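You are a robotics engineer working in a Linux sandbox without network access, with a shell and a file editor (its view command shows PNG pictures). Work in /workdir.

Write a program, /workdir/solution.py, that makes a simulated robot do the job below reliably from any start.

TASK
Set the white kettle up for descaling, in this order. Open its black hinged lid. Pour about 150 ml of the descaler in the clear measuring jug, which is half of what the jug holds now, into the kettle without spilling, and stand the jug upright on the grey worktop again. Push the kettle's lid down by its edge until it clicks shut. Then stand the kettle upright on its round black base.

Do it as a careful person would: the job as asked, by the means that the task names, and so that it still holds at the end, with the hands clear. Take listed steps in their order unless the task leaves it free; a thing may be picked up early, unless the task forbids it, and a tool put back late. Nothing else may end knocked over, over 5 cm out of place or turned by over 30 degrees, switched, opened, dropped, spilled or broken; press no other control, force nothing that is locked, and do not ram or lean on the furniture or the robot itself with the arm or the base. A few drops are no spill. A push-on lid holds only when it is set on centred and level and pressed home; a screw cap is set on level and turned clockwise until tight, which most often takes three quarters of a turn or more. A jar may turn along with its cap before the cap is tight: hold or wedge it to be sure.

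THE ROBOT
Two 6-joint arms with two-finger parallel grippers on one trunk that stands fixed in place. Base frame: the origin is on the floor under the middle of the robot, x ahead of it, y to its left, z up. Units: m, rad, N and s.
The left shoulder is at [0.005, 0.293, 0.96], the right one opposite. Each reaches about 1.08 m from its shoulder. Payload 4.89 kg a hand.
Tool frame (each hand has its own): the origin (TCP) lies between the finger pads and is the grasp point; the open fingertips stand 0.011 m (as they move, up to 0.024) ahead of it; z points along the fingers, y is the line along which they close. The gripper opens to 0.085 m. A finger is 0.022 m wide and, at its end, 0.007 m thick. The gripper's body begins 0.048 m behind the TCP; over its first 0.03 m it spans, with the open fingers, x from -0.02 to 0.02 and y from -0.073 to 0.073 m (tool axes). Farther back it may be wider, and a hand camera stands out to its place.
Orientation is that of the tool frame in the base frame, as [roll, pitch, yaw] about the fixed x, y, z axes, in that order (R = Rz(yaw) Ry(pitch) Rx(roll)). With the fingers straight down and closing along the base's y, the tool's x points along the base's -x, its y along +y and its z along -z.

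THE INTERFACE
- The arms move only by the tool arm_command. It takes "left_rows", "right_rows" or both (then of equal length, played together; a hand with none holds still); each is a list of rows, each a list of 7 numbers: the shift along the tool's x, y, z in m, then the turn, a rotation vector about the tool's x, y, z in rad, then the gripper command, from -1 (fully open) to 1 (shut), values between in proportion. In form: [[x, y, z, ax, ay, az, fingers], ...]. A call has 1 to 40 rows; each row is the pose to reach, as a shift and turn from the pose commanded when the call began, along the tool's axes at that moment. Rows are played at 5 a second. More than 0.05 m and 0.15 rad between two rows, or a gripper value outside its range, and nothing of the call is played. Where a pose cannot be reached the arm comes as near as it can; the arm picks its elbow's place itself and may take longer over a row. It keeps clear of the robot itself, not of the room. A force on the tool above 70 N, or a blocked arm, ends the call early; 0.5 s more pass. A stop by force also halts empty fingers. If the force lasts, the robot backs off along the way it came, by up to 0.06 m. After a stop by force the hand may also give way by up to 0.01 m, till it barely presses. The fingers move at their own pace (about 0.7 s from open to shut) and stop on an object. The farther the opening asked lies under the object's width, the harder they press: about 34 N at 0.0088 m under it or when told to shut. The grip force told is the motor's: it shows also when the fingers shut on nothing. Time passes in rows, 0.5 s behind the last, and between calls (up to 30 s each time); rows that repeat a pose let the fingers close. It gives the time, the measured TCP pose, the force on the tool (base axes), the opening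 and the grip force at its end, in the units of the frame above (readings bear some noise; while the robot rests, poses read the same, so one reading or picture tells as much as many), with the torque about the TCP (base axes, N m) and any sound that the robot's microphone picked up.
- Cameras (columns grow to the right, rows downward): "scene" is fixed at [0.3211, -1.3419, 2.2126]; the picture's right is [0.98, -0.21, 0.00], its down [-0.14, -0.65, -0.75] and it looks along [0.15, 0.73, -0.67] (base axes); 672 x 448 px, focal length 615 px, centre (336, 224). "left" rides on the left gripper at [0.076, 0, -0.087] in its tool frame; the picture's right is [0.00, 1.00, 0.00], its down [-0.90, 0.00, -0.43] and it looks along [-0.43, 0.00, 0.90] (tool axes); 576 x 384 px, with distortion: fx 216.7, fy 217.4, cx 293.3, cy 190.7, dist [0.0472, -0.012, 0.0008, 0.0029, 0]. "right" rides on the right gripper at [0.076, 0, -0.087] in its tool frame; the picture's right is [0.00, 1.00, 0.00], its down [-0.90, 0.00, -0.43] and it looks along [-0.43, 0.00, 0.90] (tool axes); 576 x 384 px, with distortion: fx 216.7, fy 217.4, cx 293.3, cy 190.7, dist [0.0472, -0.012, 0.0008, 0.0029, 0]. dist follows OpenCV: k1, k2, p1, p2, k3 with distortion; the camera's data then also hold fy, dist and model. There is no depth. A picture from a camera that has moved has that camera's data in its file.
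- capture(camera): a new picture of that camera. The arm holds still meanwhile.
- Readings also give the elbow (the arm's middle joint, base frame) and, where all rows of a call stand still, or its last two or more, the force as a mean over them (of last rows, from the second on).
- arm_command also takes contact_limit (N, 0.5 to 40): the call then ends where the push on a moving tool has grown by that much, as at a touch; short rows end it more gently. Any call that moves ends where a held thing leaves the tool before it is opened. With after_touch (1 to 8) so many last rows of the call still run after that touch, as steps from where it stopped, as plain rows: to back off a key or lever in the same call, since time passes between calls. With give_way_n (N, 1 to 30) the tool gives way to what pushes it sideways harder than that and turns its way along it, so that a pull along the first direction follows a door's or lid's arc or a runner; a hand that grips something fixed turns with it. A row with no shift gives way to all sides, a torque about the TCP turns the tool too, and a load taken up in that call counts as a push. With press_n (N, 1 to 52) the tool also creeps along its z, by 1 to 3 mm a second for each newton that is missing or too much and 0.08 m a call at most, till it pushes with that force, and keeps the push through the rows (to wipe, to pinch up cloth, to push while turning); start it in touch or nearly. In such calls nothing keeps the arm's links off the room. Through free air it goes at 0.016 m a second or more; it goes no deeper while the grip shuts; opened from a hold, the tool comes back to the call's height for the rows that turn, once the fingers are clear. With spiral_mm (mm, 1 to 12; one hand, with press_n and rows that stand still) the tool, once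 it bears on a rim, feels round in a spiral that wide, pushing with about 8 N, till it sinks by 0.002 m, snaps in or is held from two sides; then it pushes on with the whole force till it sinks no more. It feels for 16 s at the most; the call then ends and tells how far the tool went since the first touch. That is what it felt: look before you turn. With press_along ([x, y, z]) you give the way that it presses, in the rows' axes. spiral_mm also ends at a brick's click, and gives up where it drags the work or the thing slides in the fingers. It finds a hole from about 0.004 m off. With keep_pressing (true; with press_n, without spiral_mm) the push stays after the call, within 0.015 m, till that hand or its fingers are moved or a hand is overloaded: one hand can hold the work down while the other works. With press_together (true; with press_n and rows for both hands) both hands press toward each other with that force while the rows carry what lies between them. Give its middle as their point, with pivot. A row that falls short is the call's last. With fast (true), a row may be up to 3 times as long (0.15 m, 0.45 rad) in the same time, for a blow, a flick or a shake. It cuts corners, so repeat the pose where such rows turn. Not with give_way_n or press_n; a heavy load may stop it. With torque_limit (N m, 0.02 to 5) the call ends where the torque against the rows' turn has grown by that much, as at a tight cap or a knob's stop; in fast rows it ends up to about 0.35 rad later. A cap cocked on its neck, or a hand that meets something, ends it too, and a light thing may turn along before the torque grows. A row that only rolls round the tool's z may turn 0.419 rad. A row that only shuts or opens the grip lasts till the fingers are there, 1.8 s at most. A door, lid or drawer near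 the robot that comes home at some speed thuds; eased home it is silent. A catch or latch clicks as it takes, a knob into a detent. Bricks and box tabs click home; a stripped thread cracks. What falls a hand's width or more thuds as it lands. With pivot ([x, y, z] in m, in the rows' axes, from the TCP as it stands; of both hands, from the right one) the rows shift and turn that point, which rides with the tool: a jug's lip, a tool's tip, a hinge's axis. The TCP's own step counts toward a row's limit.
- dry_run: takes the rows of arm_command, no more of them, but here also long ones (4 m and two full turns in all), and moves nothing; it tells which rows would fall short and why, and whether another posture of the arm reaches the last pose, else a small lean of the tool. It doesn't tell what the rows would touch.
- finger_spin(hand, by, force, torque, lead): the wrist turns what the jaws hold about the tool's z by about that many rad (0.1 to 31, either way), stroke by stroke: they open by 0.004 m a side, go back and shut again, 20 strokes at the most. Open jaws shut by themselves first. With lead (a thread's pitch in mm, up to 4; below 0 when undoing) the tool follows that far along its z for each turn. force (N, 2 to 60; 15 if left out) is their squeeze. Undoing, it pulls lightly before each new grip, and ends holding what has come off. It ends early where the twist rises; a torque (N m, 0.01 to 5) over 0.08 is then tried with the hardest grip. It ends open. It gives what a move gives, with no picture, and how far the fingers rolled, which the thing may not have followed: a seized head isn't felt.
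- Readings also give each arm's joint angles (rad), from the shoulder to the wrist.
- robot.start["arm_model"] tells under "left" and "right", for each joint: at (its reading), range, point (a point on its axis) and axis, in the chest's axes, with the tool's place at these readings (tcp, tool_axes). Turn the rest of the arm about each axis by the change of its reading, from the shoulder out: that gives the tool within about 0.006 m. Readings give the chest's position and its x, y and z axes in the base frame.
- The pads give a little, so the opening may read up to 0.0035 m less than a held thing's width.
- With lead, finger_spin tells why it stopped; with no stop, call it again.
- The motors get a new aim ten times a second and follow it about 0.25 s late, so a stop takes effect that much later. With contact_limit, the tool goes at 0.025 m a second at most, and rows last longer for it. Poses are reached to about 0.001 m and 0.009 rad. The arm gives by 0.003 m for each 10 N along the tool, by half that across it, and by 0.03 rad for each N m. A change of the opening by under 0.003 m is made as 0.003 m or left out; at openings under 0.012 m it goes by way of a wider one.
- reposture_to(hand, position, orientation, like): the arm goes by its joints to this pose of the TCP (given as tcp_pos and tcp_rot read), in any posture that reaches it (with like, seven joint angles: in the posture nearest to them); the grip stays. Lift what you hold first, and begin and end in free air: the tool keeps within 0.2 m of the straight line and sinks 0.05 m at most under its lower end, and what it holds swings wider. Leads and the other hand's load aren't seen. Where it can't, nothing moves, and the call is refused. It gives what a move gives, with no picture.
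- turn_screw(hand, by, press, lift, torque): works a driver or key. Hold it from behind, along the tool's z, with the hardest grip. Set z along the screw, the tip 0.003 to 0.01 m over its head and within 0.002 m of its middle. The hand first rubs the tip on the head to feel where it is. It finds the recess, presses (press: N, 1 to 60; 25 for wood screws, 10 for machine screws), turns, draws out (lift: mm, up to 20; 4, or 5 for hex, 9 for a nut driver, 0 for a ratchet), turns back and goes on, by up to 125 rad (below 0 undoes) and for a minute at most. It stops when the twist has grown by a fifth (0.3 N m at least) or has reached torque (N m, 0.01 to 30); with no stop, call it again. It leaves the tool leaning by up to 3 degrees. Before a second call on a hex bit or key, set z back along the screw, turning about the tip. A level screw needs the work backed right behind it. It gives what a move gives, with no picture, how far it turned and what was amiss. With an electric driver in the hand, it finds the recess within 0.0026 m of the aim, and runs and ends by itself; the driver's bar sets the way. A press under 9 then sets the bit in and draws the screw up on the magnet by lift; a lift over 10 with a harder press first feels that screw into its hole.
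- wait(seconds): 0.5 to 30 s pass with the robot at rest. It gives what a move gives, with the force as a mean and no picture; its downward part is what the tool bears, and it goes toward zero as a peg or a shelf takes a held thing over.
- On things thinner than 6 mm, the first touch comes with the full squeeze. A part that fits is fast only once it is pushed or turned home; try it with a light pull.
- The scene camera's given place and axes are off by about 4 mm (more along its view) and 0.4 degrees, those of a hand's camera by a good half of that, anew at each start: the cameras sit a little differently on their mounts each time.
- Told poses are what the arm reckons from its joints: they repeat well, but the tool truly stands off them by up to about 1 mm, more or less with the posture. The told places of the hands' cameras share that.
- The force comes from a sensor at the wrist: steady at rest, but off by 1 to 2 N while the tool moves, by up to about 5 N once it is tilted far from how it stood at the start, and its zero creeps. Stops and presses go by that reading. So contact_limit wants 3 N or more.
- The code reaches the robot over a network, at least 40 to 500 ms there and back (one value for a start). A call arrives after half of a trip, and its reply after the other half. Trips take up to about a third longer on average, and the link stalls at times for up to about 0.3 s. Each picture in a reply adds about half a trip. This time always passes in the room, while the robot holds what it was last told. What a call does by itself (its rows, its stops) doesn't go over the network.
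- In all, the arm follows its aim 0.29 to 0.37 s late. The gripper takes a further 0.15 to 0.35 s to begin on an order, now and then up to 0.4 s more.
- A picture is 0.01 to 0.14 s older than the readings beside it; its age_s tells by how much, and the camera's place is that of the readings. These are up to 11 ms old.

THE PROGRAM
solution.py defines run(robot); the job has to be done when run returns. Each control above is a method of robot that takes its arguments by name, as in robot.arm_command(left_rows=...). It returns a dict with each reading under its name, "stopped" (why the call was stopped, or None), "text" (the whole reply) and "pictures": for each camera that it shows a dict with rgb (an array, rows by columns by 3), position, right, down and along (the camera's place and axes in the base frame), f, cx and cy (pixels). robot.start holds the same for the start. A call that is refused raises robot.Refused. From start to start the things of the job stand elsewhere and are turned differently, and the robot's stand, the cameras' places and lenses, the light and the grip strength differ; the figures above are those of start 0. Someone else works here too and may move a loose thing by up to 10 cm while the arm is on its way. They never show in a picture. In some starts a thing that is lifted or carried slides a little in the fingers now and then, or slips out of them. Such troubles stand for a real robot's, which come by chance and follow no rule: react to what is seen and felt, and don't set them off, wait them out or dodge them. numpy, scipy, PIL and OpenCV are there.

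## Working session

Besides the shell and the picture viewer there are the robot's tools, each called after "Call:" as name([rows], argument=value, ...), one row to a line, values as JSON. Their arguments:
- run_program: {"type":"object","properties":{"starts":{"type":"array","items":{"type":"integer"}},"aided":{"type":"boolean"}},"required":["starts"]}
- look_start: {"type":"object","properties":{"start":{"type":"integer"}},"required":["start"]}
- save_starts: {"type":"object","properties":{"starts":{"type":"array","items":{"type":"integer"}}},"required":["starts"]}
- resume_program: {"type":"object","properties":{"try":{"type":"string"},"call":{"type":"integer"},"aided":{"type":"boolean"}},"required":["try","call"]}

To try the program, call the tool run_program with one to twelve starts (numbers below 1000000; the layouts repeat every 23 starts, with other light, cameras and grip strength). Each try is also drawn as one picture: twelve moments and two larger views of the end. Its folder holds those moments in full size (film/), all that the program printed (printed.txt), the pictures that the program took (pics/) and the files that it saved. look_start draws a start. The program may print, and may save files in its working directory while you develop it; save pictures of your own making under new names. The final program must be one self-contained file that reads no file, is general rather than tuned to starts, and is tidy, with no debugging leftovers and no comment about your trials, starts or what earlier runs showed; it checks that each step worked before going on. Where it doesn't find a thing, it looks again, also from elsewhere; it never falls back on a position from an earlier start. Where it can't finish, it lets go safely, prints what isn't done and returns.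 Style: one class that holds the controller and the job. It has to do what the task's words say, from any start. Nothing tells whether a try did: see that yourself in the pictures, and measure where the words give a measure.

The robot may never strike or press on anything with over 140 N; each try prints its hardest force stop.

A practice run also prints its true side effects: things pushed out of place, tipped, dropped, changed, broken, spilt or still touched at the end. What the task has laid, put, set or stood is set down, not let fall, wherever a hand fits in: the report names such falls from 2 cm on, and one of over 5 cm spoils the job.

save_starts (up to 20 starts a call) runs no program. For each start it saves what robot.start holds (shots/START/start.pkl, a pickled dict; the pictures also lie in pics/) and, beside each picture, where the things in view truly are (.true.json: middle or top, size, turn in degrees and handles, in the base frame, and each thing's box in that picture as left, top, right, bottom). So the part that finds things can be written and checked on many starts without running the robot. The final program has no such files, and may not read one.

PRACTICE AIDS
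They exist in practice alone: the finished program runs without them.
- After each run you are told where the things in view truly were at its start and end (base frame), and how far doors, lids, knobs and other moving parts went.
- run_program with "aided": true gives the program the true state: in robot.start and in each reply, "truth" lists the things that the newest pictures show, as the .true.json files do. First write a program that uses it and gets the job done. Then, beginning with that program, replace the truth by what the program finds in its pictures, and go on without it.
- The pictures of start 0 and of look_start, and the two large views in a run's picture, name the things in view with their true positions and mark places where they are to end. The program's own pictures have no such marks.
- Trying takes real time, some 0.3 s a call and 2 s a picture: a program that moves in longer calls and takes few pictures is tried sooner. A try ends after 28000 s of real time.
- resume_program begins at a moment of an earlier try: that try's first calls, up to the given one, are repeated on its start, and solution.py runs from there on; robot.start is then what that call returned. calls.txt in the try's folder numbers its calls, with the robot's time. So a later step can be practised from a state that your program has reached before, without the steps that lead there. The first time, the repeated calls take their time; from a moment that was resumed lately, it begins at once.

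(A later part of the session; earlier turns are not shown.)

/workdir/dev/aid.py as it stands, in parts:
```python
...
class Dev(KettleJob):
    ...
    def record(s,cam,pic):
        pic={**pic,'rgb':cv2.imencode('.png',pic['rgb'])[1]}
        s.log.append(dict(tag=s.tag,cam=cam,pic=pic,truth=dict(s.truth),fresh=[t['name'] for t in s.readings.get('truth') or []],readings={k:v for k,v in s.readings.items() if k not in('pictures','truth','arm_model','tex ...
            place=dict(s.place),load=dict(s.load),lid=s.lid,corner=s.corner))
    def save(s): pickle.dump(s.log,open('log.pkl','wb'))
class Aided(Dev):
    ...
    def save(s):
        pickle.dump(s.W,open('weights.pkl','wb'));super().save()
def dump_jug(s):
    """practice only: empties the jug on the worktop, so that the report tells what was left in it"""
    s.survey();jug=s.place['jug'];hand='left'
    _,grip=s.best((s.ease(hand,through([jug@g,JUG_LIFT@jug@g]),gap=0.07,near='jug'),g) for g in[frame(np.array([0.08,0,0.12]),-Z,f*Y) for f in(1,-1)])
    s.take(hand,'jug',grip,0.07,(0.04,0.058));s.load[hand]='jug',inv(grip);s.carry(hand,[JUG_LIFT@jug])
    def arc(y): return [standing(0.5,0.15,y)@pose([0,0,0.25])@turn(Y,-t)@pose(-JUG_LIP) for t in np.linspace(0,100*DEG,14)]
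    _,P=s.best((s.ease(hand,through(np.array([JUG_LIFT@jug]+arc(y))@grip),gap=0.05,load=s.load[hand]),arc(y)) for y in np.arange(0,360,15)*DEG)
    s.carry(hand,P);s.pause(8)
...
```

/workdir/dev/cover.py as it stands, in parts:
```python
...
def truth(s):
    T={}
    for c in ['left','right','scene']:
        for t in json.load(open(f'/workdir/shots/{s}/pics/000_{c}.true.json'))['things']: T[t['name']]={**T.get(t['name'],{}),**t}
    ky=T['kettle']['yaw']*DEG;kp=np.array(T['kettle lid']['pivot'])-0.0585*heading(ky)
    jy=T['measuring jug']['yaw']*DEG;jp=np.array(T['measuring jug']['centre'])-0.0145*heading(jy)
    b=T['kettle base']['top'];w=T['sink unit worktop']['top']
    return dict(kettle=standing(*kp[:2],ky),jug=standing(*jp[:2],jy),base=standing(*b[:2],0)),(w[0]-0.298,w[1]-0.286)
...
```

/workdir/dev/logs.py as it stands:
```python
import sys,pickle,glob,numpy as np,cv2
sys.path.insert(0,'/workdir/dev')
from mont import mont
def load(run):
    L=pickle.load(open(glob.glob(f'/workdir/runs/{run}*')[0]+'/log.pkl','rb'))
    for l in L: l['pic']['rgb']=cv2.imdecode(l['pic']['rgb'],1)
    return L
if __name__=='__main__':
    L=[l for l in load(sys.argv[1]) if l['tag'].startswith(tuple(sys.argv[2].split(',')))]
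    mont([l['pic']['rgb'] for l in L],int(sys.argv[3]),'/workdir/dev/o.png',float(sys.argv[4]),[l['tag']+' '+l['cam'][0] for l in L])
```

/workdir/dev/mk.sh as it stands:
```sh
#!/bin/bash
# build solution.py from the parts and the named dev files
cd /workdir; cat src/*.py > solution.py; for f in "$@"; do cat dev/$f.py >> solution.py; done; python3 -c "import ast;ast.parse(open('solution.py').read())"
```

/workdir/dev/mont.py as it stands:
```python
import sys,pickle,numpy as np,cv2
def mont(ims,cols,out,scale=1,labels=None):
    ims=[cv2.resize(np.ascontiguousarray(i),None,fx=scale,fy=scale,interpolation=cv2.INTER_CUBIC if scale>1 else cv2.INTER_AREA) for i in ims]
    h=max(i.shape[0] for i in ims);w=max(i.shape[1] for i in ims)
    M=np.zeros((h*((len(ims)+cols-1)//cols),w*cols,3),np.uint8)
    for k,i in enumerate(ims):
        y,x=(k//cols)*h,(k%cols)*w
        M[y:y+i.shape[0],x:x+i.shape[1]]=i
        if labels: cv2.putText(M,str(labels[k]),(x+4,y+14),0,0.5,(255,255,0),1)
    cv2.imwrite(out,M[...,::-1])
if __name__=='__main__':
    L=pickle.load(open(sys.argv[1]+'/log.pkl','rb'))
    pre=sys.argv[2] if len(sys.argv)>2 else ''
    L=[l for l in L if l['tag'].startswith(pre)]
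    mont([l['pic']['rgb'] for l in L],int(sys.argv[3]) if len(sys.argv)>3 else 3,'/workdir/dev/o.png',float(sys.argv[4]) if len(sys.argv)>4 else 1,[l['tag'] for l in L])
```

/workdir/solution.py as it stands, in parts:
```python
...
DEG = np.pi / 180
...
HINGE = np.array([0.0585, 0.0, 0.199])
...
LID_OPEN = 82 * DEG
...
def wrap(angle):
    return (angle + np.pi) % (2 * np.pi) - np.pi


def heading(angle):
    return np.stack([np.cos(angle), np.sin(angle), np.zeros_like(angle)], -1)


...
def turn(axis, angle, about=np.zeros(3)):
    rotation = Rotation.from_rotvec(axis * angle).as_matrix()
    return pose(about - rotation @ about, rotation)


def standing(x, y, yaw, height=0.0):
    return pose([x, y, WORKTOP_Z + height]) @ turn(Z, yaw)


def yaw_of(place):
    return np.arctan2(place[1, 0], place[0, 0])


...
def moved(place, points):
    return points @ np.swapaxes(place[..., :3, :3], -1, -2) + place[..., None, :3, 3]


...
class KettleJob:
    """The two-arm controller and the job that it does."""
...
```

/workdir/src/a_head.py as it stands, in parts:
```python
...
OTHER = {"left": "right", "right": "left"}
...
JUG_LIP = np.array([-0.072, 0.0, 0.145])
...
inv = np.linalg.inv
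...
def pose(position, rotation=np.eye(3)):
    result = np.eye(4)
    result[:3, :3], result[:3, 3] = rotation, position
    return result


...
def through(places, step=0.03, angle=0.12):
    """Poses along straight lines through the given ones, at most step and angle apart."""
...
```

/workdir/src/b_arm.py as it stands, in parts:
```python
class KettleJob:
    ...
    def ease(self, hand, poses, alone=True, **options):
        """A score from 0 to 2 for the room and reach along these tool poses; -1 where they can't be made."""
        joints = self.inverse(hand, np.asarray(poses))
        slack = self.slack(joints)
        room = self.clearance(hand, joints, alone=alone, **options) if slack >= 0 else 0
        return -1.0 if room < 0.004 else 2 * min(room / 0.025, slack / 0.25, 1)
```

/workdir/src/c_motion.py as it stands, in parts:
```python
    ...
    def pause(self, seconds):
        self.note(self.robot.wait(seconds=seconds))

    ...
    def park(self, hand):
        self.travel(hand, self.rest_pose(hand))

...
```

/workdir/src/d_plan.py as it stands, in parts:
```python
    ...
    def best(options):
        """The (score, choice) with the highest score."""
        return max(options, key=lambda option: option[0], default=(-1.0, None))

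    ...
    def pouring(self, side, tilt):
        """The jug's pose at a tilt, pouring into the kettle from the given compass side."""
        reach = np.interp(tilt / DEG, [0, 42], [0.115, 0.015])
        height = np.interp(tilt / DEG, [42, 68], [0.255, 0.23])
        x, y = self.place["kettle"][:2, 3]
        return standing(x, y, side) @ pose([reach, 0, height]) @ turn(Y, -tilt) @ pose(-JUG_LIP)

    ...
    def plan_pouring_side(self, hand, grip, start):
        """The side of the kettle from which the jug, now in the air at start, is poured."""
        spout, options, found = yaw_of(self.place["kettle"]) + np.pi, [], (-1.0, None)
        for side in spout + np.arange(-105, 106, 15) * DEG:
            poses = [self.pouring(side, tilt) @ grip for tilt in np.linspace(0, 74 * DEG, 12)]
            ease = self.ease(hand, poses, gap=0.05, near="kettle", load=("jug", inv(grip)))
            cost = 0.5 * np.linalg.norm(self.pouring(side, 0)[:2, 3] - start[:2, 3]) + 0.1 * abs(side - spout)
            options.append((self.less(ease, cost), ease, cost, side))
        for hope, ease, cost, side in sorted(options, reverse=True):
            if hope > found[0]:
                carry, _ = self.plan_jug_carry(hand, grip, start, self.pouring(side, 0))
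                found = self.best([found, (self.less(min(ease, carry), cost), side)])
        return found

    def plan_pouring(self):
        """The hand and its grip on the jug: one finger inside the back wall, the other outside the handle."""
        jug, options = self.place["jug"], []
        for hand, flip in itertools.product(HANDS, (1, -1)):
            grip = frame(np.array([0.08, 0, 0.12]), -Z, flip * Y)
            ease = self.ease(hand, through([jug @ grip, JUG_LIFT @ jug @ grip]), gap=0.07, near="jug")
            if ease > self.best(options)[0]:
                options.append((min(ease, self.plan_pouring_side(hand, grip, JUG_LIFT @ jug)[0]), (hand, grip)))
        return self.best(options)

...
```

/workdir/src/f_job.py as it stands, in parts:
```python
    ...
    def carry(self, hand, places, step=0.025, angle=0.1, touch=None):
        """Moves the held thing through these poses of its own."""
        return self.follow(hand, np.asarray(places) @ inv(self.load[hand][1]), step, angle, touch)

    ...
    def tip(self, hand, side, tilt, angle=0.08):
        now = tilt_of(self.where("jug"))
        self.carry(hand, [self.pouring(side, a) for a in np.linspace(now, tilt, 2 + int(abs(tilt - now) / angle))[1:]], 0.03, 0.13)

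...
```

View /workdir/dev/o.png

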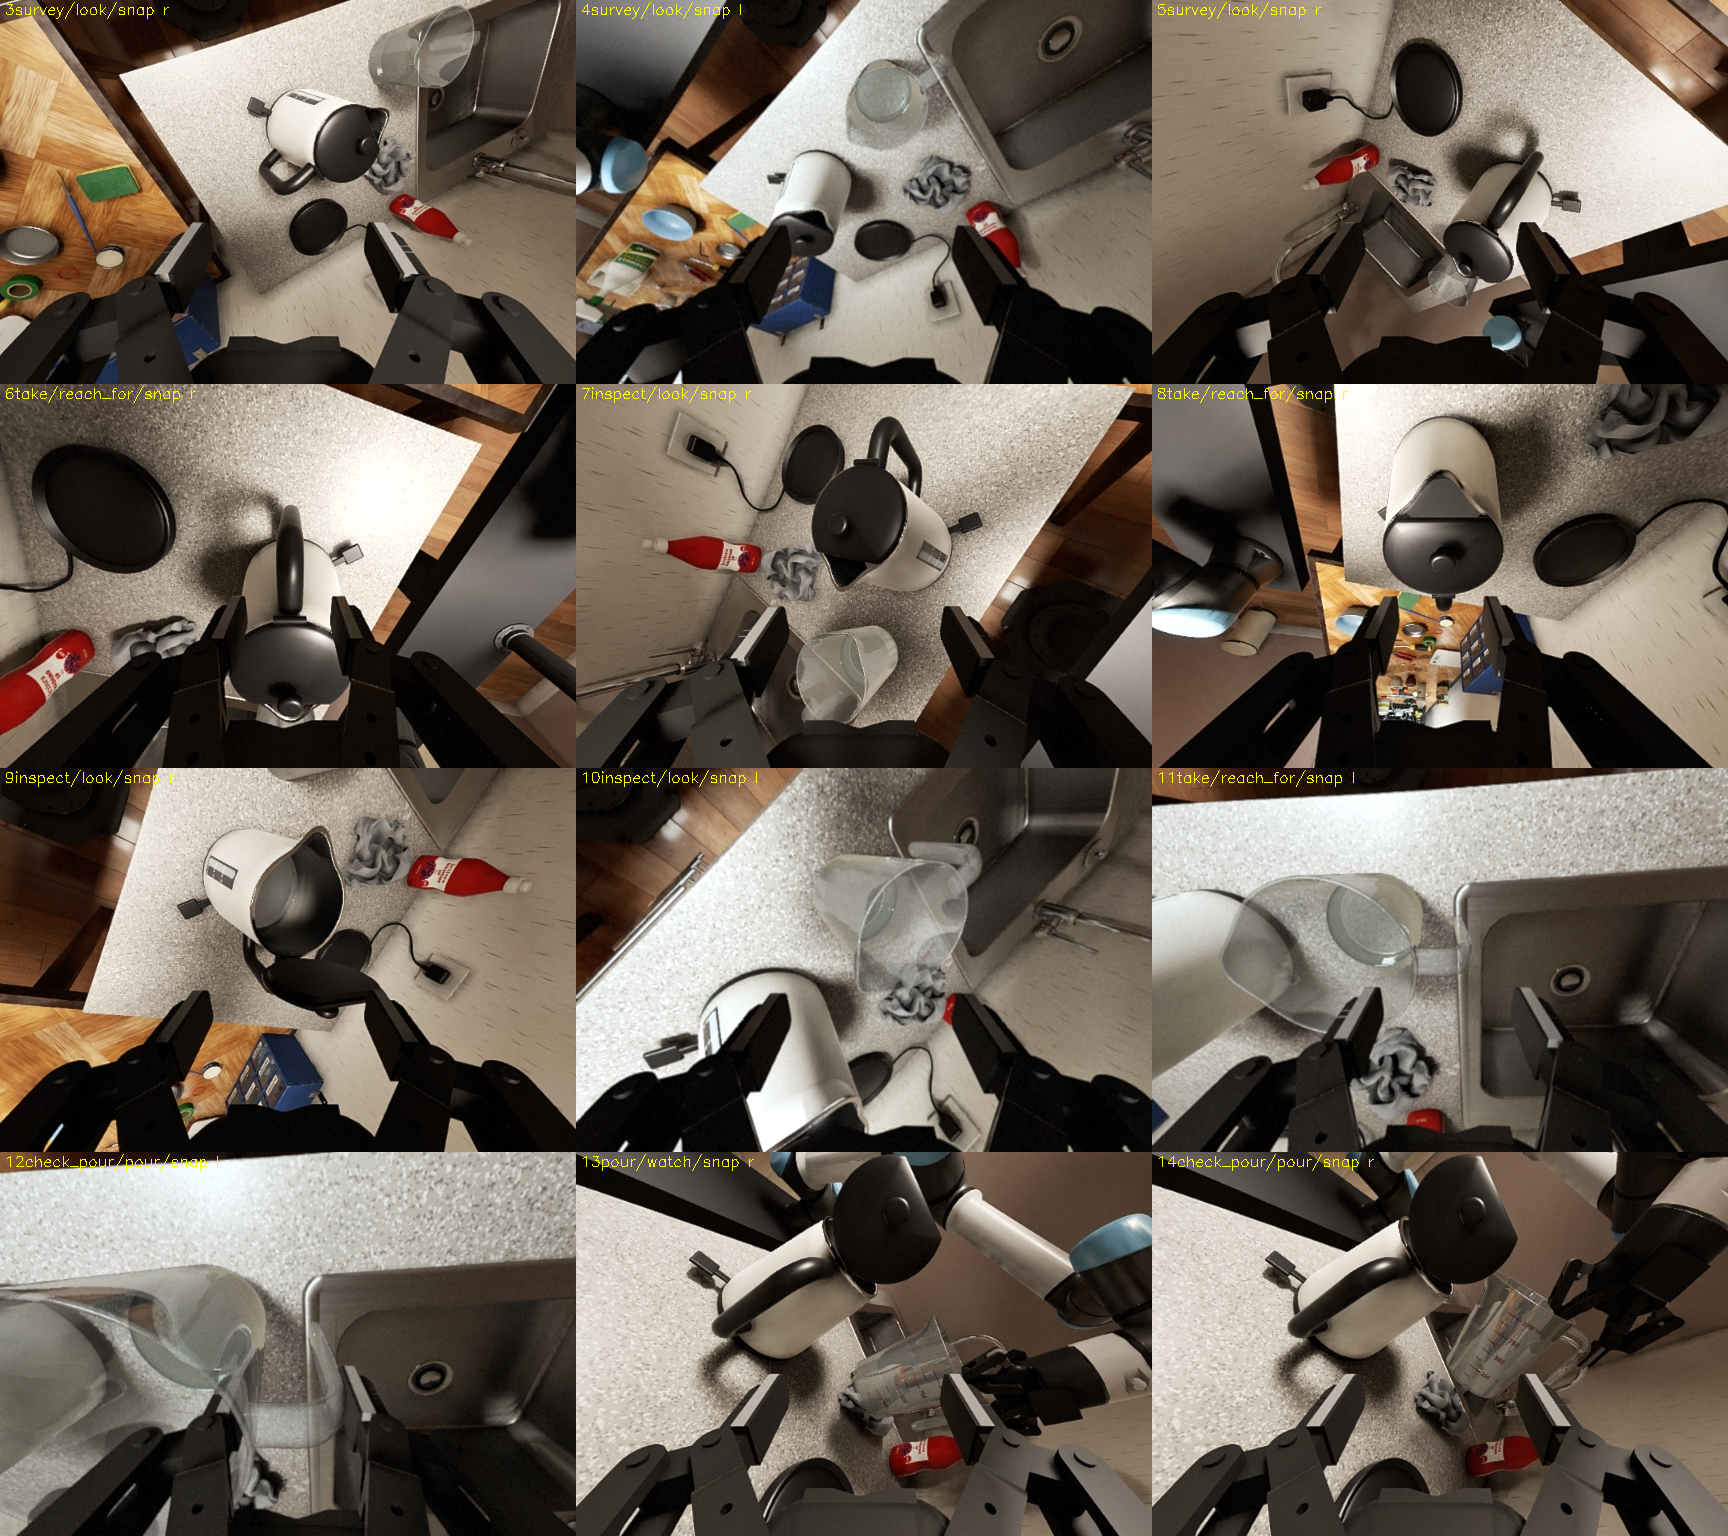

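```bash
cd /workdir; python3 - <<'E'
import sys;sys.path.insert(0,'/workdir/dev')
from logs import load
from mont import mont
L=load('018_start0')
mont([l['pic']['rgb'] for l in L[15:27]],3,'/workdir/dev/o.png',1,[str(i+15)+l['tag']+' '+l['cam'][0] for i,l in enumerate(L[15:27])])
E
```

```text
(no output)
```

View /workdir/dev/o.png

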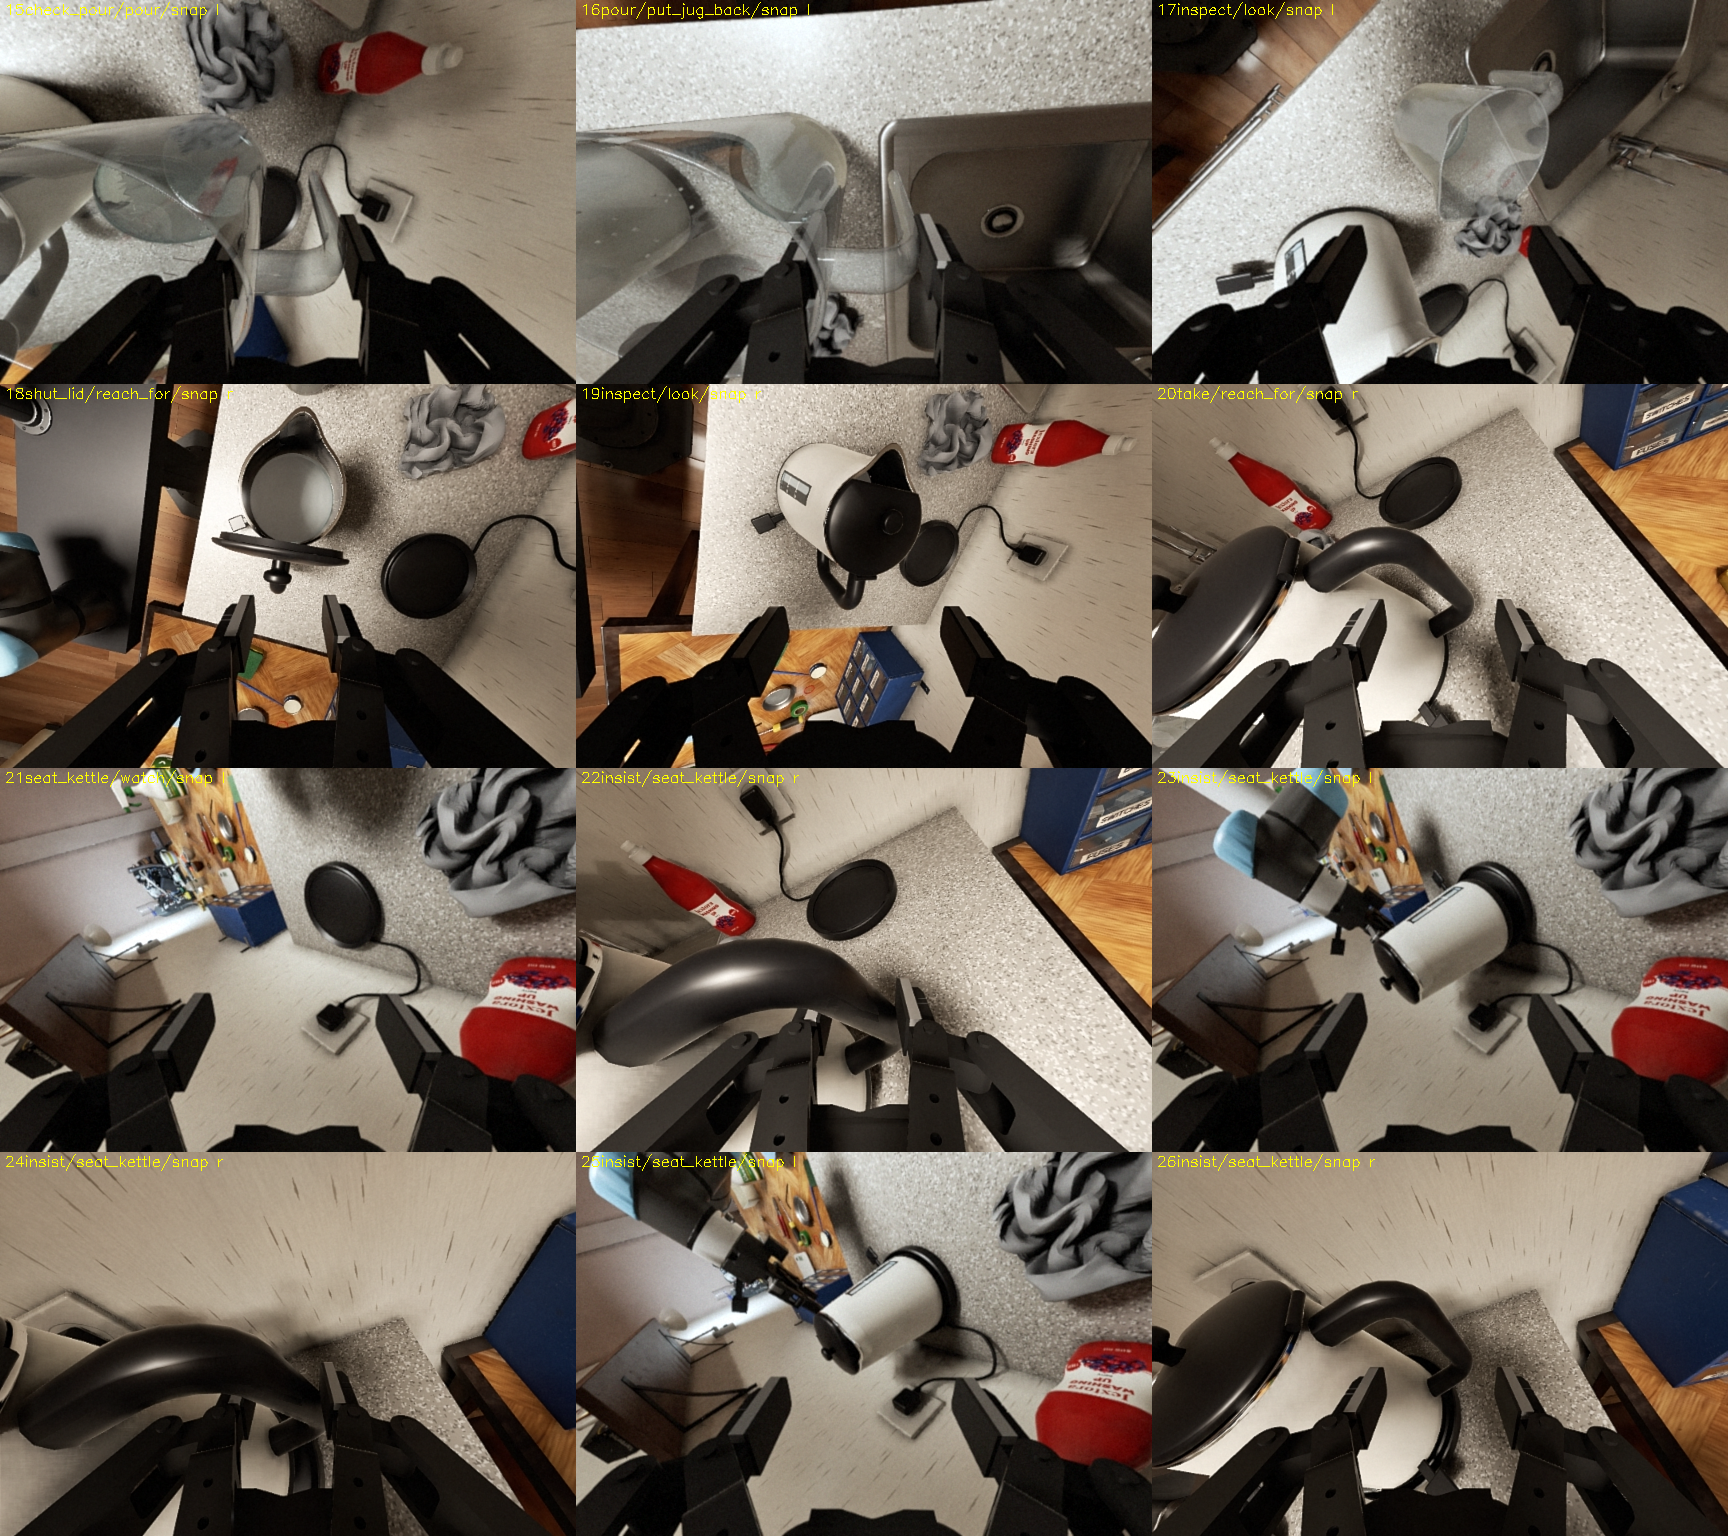

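```bash
cd /workdir; python3 - <<'E'
import sys;sys.path.insert(0,'/workdir/dev')
from logs import load
from mont import mont
ims=[];lab=[]
for r in ['018_start0','018_start1','018_start3','018_start9']:
    L=load(r)
    held=[l for l in L if l['cam'] in l['load'] and l['load'][l['cam']][0]=='jug']
    for l in held[:3]:
        im=l['pic']['rgb']
        G=l['load'][l['cam']][1]
        im=im[70:290,20:330] if G[1,3]<0 else im[70:290,256:566]
        ims.append(im);lab.append(r[-2:]+l['tag'])
mont(ims,3,'/workdir/dev/o.png',1.8,lab)
E
```

```text
(no output)
```

View /workdir/dev/o.png

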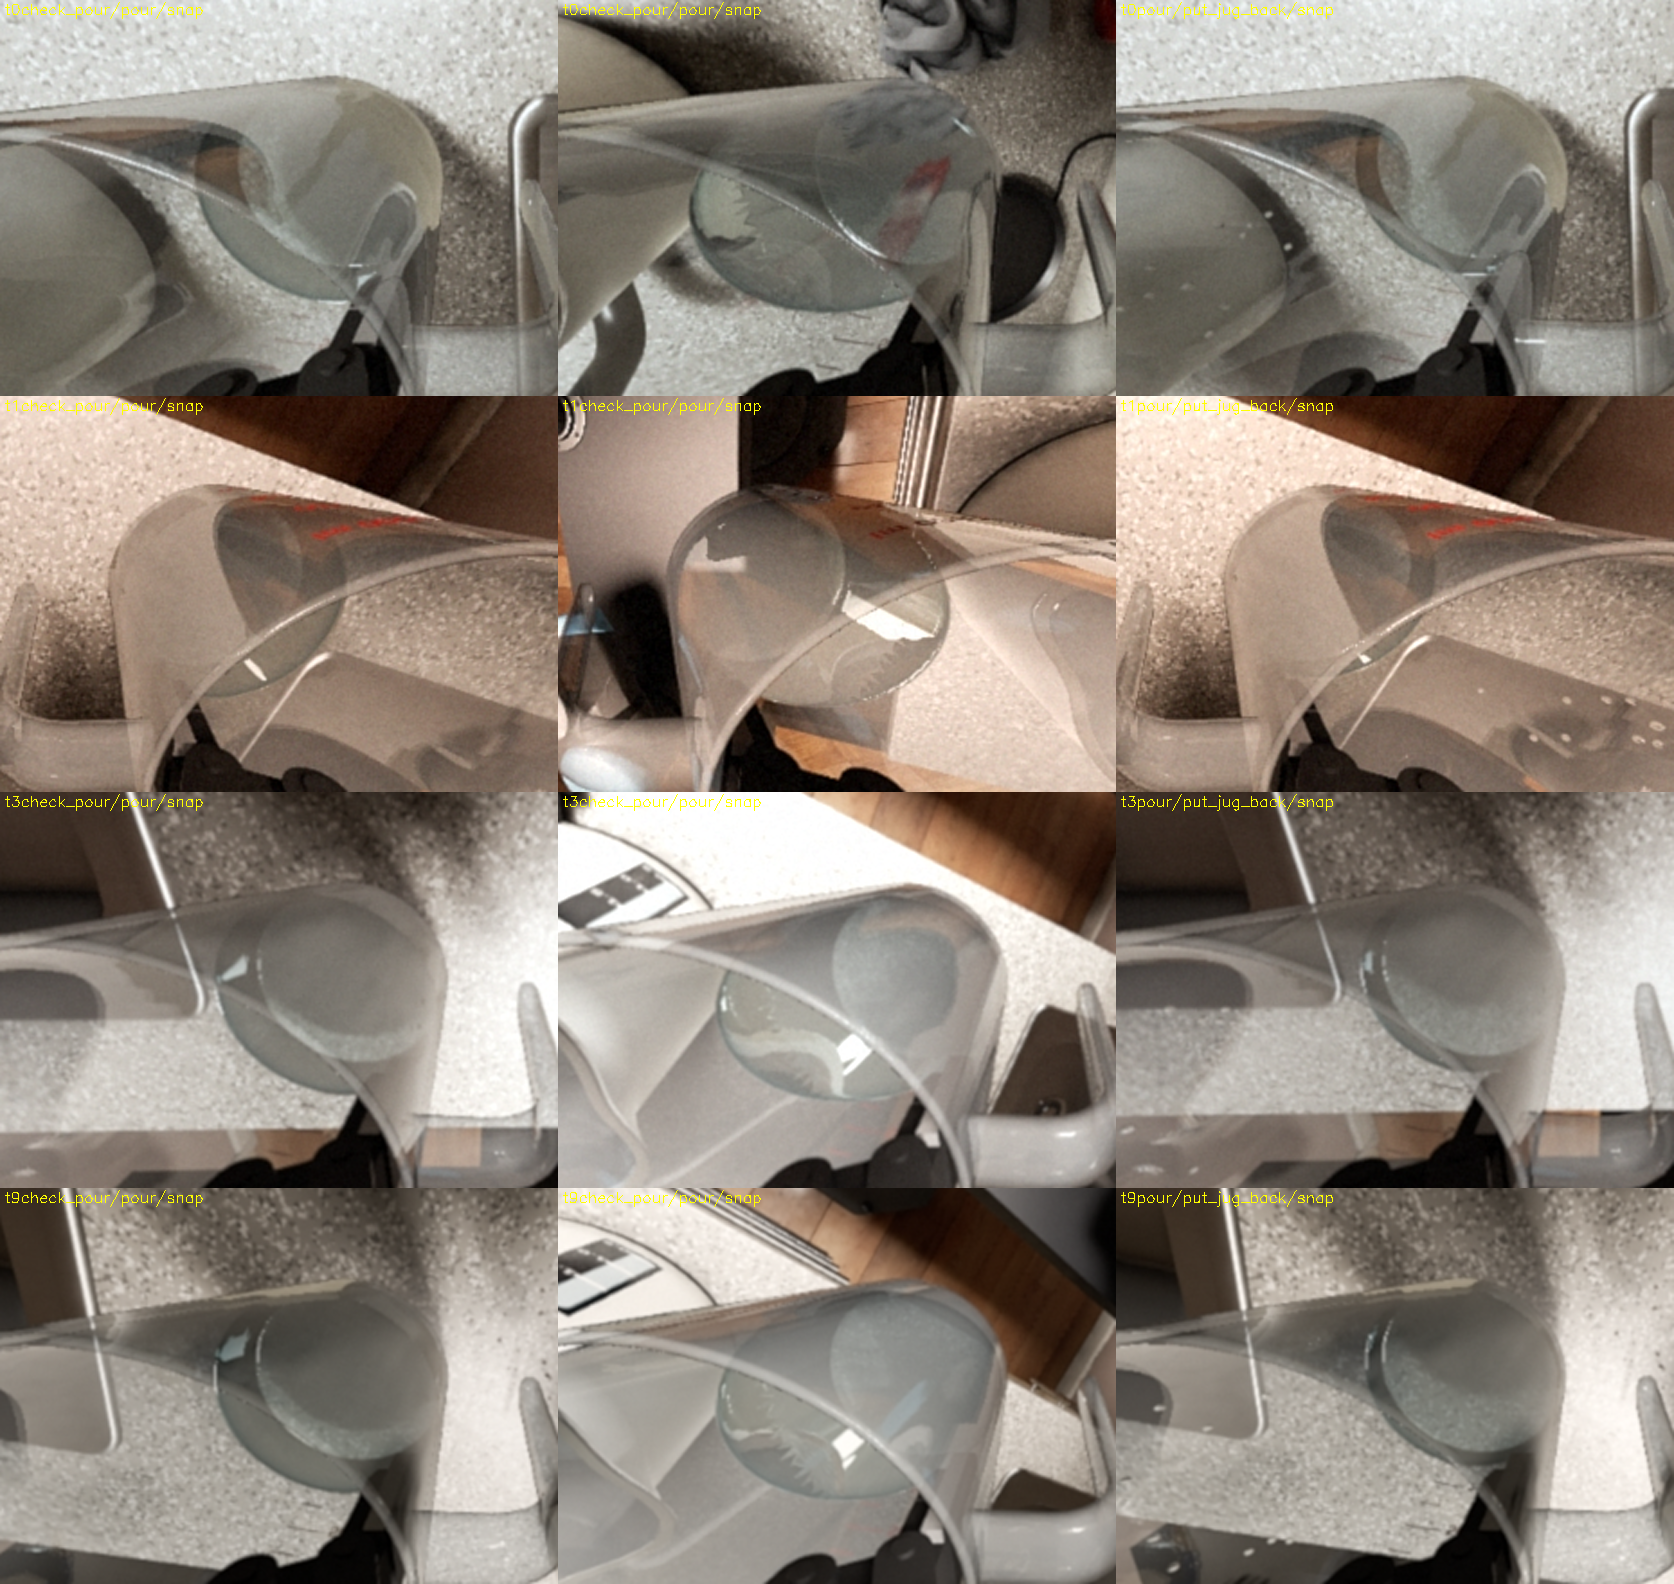

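```bash
cd /workdir; cat runs/018_start0/printed.txt; echo; cat runs/018_start2/printed.txt; grep -n "" runs/018_start0/calls.txt | sed -n '1,3p'; awk '$0~/ (19[0-9]|20[0-9])\.[0-9]/' runs/018_start0/calls.txt | cut -c1-220 | head -14; ls runs/018_start0; python3 - <<'E'
import sys;sys.path.insert(0,'/workdir/dev')
from logs import load
import numpy as np
for r in ['018_start0','018_start2']:
  L=load(r)
  for i,l in enumerate(L[3:],3):
    k=l['truth']['kettle'];print(r[-1],i,l['tag'],round(l['readings']['time']),k['centre'],k['yaw'],k['tilt'],'kettle' in l['fresh']) if 165<l['readings']['time']<235 else 0
E
```

```text
snap j held [ 7  0 -4] [ 0 -2  0] 49.0/32
snap j  [6 0 0] [0 0 0]
Of 290 ml, 165 ml were poured by weight and 165 ml by the level.
snap k  [11  3  0] [  0   0 -10]
snap k held [-1  5  3] [0 2 2] 37.7/31
snap k held [0 3 3] [ 1  0 -1] 37.7/31
Done.

snap j held [ 9  3 -9] [ 2 -3  3] 48.3/36
snap j held [11  0 -9] [ 0 -3  4] 48.3/36
snap j  [8 0 0] [0 0 4]
Of 290 ml, 164 ml were poured by weight and 164 ml by the level.
snap k  [6 0 0] [0 0 6]
Trouble at 179 s: the hand met something on its way to the kettle.
snap k held [-8 -4  9] [-1  4 -3] 36.3/37
snap k held [-4 -7 -4] [-2  2  2] 35.1/40
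snap k  [-2 -2 -1] [ 0  0 -2]
Done.
Traceback (most recent call last):
  File "solution.py", line 1042, in run
    if DUMP: dump_jug(s)
             ~~~~~~~~^^^
  File "solution.py", line 1033, in dump_jug
    s.take(hand,'jug',grip,0.07,(0.04,0.058));s.load[hand]='jug',inv(grip);s.carry(hand,[JUG_LIFT@jug])
                                                                           ~~~~~~~^^^^^^^^^^^^^^^^^^^^^
  File "solution.py", line 697, in carry
    return self.follow(hand, np.asarray(places) @ inv(self.load[hand][1]), step, angle, touch)
           ~~~~~~~~~~~^^^^^^^^^^^^^^^^^^^^^^^^^^^^^^^^^^^^^^^^^^^^^^^^^^^^^^^^^^^^^^^^^^^^^^^^
  File "solution.py", line 341, in follow
    raise Trouble(f"the {hand} arm didn't get there: {stopped or 'it fell short'}")
RuntimeError: the left arm didn't get there: stopped in row 5 (left hand): the held thing left the tool; the commanded pose is now the measured one
1:1 3.1 s arm_command
2:2 4.7 s arm_command
3:3 4.8 s capture
102 190.4 s arm_command
103 190.6 s capture
104 198.6 s arm_command
105 198.7 s capture
106 199.8 s arm_command
107 203.7 s arm_command
108 205.8 s arm_command
109 207.9 s arm_command
calls.txt
film
film.png
log.pkl
pics
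printed.txt
solution.py
weights.pkl
0 17 inspect/look/snap 168 [0.511, -0.045, 1.008] -83.0 0 True
0 18 shut_lid/reach_for/snap 175 [0.511, -0.045, 1.008] -83.0 0 True
0 19 inspect/look/snap 190 [0.511, -0.045, 1.008] -83.0 0 True
0 20 take/reach_for/snap 199 [0.511, -0.045, 1.008] -83.0 0 True
0 21 seat_kettle/watch/snap 213 [0.517, -0.046, 1.055] -81.0 2 True
0 22 insist/seat_kettle/snap 213 [0.517, -0.047, 1.055] -81.0 2 True
0 23 insist/seat_kettle/snap 219 [0.823, -0.103, 1.056] -84.0 1 True
0 24 insist/seat_kettle/snap 219 [0.823, -0.103, 1.056] -84.0 1 True
0 25 insist/seat_kettle/snap 229 [0.82, -0.104, 1.024] -82.0 0 True
0 26 insist/seat_kettle/snap 229 [0.82, -0.104, 1.024] -82.0 0 True
2 18 take/reach_for/snap 174 [0.408, -0.122, 1.008] 101.0 0 True
2 19 survey/look/snap 195 [0.41, -0.122, 1.008] 99.0 0 True
2 20 survey/look/snap 202 [0.41, -0.122, 1.008] 99.0 0 True
2 21 survey/look/snap 209 [0.41, -0.122, 1.008] 99.0 0 True
2 22 take/reach_for/snap 219 [0.41, -0.122, 1.008] 99.0 0 True
2 23 seat_kettle/watch/snap 232 [0.414, -0.121, 1.059] 96.0 4 True
2 24 insist/seat_kettle/snap 232 [0.414, -0.121, 1.059] 96.0 4 True
```

```bash
cd /workdir; python3 - <<'E'
import sys;sys.path.insert(0,'/workdir/dev')
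from logs import load
import numpy as np
for r in ['018_start0','018_start2']:
  L=load(r)
  for i,l in enumerate(L[3:],3):
    k=l['truth']['kettle'];print(r[-1],i,l['tag'],l['cam'],round(l['readings']['time']),k['centre'],k['yaw'],k['tilt'],'kettle' in l['fresh']) if 60<l['readings']['time']<176 else 0
E
```

```text
0 9 inspect/look/snap right 67 [0.51, -0.034, 1.008] -73.0 0 True
0 10 inspect/look/snap left 75 [0.51, -0.034, 1.008] -73.0 0 True
0 11 take/reach_for/snap left 78 [0.51, -0.034, 1.008] -73.0 0 True
0 12 check_pour/pour/snap left 87 [0.51, -0.034, 1.008] -73.0 0 True
0 13 pour/watch/snap right 97 [0.51, -0.034, 1.008] -73.0 0 True
0 14 check_pour/pour/snap right 100 [0.51, -0.034, 1.008] -73.0 0 True
0 15 check_pour/pour/snap left 100 [0.51, -0.034, 1.008] -73.0 0 True
0 16 pour/put_jug_back/snap left 156 [0.511, -0.045, 1.008] -83.0 0 True
0 17 inspect/look/snap left 168 [0.511, -0.045, 1.008] -83.0 0 True
0 18 shut_lid/reach_for/snap right 175 [0.511, -0.045, 1.008] -83.0 0 True
2 9 take/reach_for/snap right 62 [0.412, -0.128, 1.008] 95.0 0 True
2 10 check_pour/pour/snap right 70 [0.412, -0.128, 1.008] 95.0 0 True
2 11 pour/watch/snap left 83 [0.412, -0.128, 1.008] 95.0 0 True
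2 12 check_pour/pour/snap left 86 [0.412, -0.128, 1.008] 95.0 0 True
2 13 check_pour/pour/snap right 86 [0.412, -0.128, 1.008] 95.0 0 True
2 14 pour/put_jug_back/snap right 131 [0.408, -0.122, 1.008] 101.0 0 True
2 15 inspect/look/snap right 143 [0.408, -0.122, 1.008] 101.0 0 True
2 16 shut_lid/reach_for/snap right 150 [0.408, -0.122, 1.008] 101.0 0 True
2 17 inspect/look/snap right 164 [0.408, -0.122, 1.008] 101.0 0 True
2 18 take/reach_for/snap left 174 [0.408, -0.122, 1.008] 101.0 0 True
```

View /workdir/runs/018_start2/film.png

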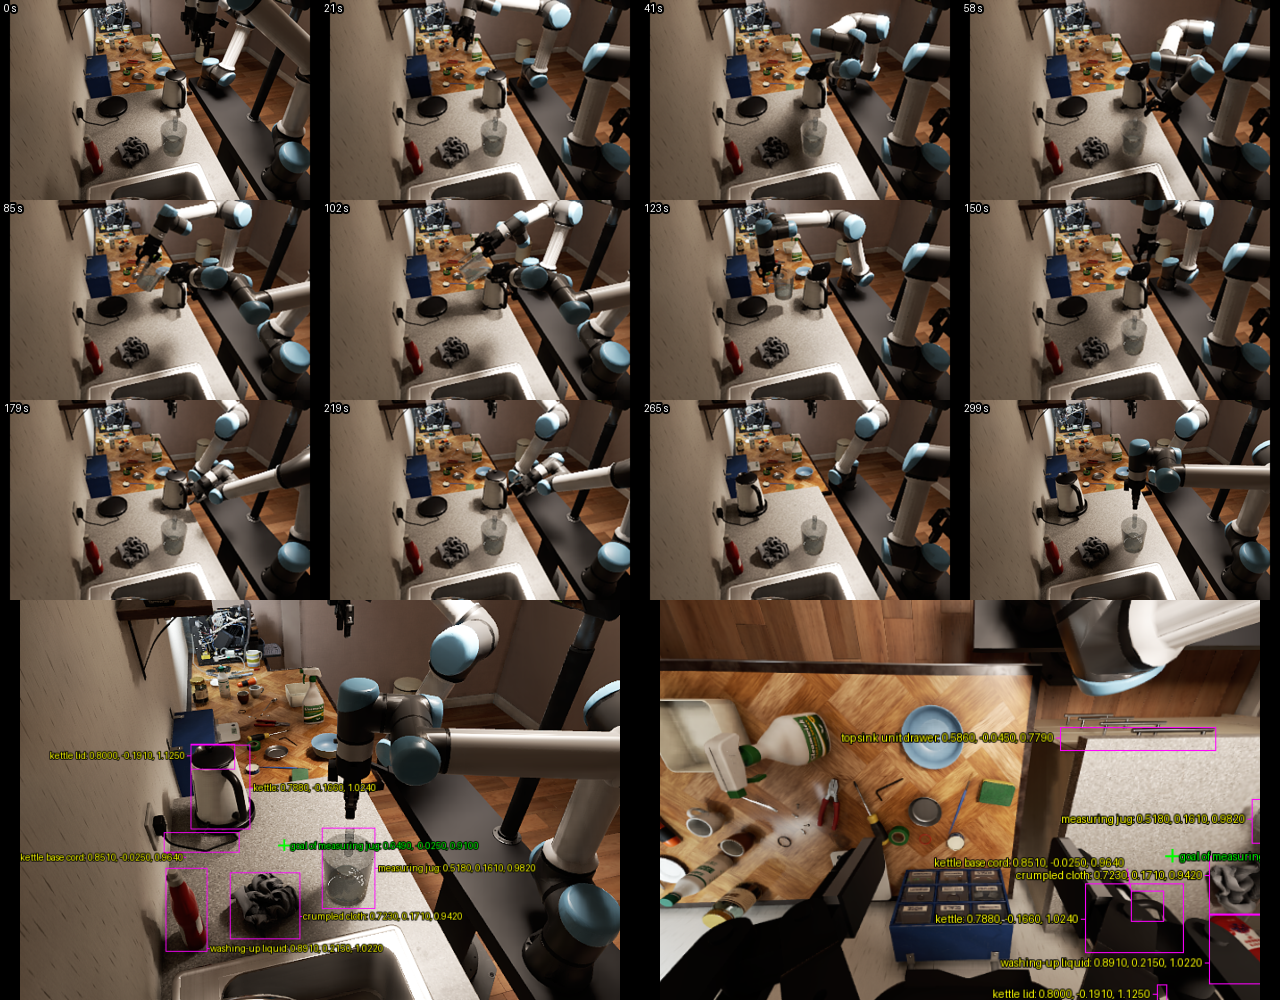

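```bash
cd /workdir; python3 - <<'E'
import re
p='src/d_plan.py';s=open(p).read()
s=s.replace('''        """The jug's pose at a tilt, pouring into the kettle from the given compass side."""
        reach = np.interp(tilt / DEG, [0, 42], [0.115, 0.015])
        height = np.interp(tilt / DEG, [42, 68], [0.255, 0.23])
        x, y = self.place["kettle"][:2, 3]
''','''        """The jug's pose at a tilt, pouring into the kettle from the given compass side, clear of the open lid."""
        kettle = self.place["kettle"]
        reach = np.interp(tilt / DEG, [0, 42], [0.125, 0.015])
        height = np.interp(tilt / DEG, [42, 68], [0.258, 0.232])
        x, y = kettle[:2, 3] - kettle[:2, 0] * np.interp(abs(wrap(side - yaw_of(kettle))) / DEG, [90, 140], [0.03, 0])
''')
s=s.replace("np.arange(-105, 106, 15) * DEG","np.arange(-90, 91, 15) * DEG").replace("+ 0.1 * abs(side - spout)","+ 0.15 * (side - spout) ** 2")
s=s.replace("np.array([0.08, 0, 0.12]), -Z, flip * Y","np.array([0.075, 0, 0.12]), -Z, flip * Y")
open(p,'w').write(s)
E
sed -i 's/np.array(\[0.08,0,0.12\])/np.array([0.075,0,0.12])/' dev/aid.py
cat > /tmp/cl.py <<'E'
import numpy as np,sys
ns={'__name__':'s'};exec(open('/workdir/solution.py').read(),ns);globals().update({k:v for k,v in ns.items() if not k.startswith('__')})
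s=KettleJob.__new__(KettleJob);s.place={'kettle':standing(0,0,0)}
def rim(n,z,r,sp):
    a=np.linspace(-np.pi,np.pi,n,endpoint=False);return heading(a)*(r+sp*np.exp(-((np.pi-abs(a))/0.35)**2))[:,None]+z*Z
J=np.vstack([rim(72,z,0.05+0.069*z,0.012*max(0,(z-0.1)/0.045)) for z in np.linspace(0,0.145,30)])
g=np.array([(x,y,z) for x in np.arange(-0.044,0.059,0.004) for y in np.arange(-0.058,0.059,0.004) for z in(0.193,0.209) if np.hypot(x,y)<0.059])
lid=moved(standing(0,0,0)@turn(Y,LID_OPEN,HINGE),g);body=moved(standing(0,0,0),np.vstack([rim(90,z,0.078-0.092*z,0.021*max(0,(z-0.15)/0.047)) for z in np.linspace(0.1,0.197,20)]))
for off in range(0,106,15):
    d=np.array([[cdist(moved(s.pouring(np.pi+off*DEG,t*DEG),J),o).min() for o in(lid,body)] for t in range(0,76,5)])
    print(off,'lid %.0f body %.0f at %d'%(*d.min(0)*1000,5*d[:,1].argmin()))
E
echo old; python3 /tmp/cl.py; dev/mk.sh aid; echo new; python3 /tmp/cl.py
```

```text
old
0 lid 59 body 8 at 40
15 lid 54 body 12 at 40
30 lid 38 body 19 at 40
45 lid 23 body 23 at 40
60 lid 7 body 23 at 40
75 lid 1 body 23 at 40
90 lid 1 body 23 at 40
105 lid 1 body 23 at 40
new
0 lid 59 body 11 at 40
15 lid 53 body 14 at 40
30 lid 38 body 21 at 40
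45 lid 26 body 27 at 40
60 lid 18 body 30 at 40
75 lid 11 body 31 at 40
90 lid 8 body 29 at 40
105 lid 0 body 23 at 40
```

```bash
cd /workdir; sed -i 's/\[0, 42\], \[0.125, 0.015\]/[0, 45], [0.125, 0.015]/; s/\[42, 68\], \[0.258, 0.232\]/[45, 68], [0.257, 0.232]/; s/\[90, 140\], \[0.03, 0\]/[90, 140], [0.033, 0]/' src/d_plan.py
cat > dev/x1.py <<'E'

class Finish(BaseException): pass
class X1(Aided):
    def snap(s,cam):
        p=super().snap(cam);s.log[-1]['aim']=dict(s.aim)
        if s.label: s.log[-1]['tag']=s.label
        return p
    label=None
    def pics(s,hand,side,name,order):
        for t in order:
            s.tip(hand,side,t*DEG);s.pause(0.8);s.label='g%s_%d'%(name,t);s.snap(hand)
            if t==20: s.snap(OTHER[hand])
    def meter(s,hand,side,wanted):
        s.pics(hand,side,'0',(0,20,40))
        T=PLAN[int(round(s.corner0[0]*0+s.key))]
        for k,(t,hold) in enumerate(T,1):
            s.tip(hand,side,t*DEG);t0=s.readings['time'];s.pause(hold-0.7);s.label='hold%d_%.1f_%d'%(k,t,hold);s.snap(hand);s.snap(OTHER[hand])
            s.pics(hand,side,str(k),(40,20,0))
        a=s.pouring(side,0);lip=moved(a,JUG_LIP[None])[0]
        grip=inv(s.load[hand][1]);s.park(OTHER[hand])
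        def arc(y,d): return [standing(*(lip[:2]+d*heading(side)[:2]),y)@pose([0,0,0.25])@turn(Y,-t)@pose(-JUG_LIP) for t in np.linspace(0,93*DEG,14)]
        _,P=s.best((s.ease(hand,through(np.array([a]+arc(side+y,d))@grip),gap=0.05,load=s.load[hand]),arc(side+y,d)) for y in np.arange(-120,121,15)*DEG for d in(0.03,0.07))
        s.carry(hand,P);s.pause(10);raise Finish
def run(robot):
    s=X1(robot);s.W=[];s.mock=type(robot).__name__=='Mock';w=s.truth['sink unit worktop']['top'];s.corner0=(w[0]-0.298,w[1]-0.286)
    s.key=int(abs(robot.start['left_tcp_pos'][0])*1e4)%3
    for c,p in robot.start['pictures'].items(): s.tag='start';s.record(c,p)
    try: s.run()
    except Finish: print('plan',PLAN[s.key])
    finally: s.save()
PLAN=[[(64,10),(64,10),(67,10)],[(63,10),(66,10),(69,10)],[(65,10),(68,10),(68,10)]]
E
dev/mk.sh aid x1; python3 /tmp/cl.py; cd /tmp && python3 /workdir/dev/mock.py 0 1 2 3 6 9
```

```text
0 lid 59 body 14 at 45
15 lid 53 body 17 at 45
30 lid 38 body 24 at 45
45 lid 26 body 29 at 45
60 lid 19 body 33 at 45
75 lid 13 body 33 at 45
90 lid 11 body 31 at 45
105 lid 1 body 25 at 45
0: plan [(64, 10), (64, 10), (67, 10)]
  sim 187 calls 101 cpu 1.9
1: plan [(65, 10), (68, 10), (68, 10)]
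  sim 171 calls 89 cpu 1.5
2: plan [(63, 10), (66, 10), (69, 10)]
  sim 183 calls 90 cpu 1.4
3: plan [(65, 10), (68, 10), (68, 10)]
  sim 178 calls 90 cpu 1.3
6: plan [(65, 10), (68, 10), (68, 10)]
  sim 192 calls 100 cpu 2.0
9: plan [(65, 10), (68, 10), (68, 10)]
  sim 179 calls 90 cpu 1.4
```

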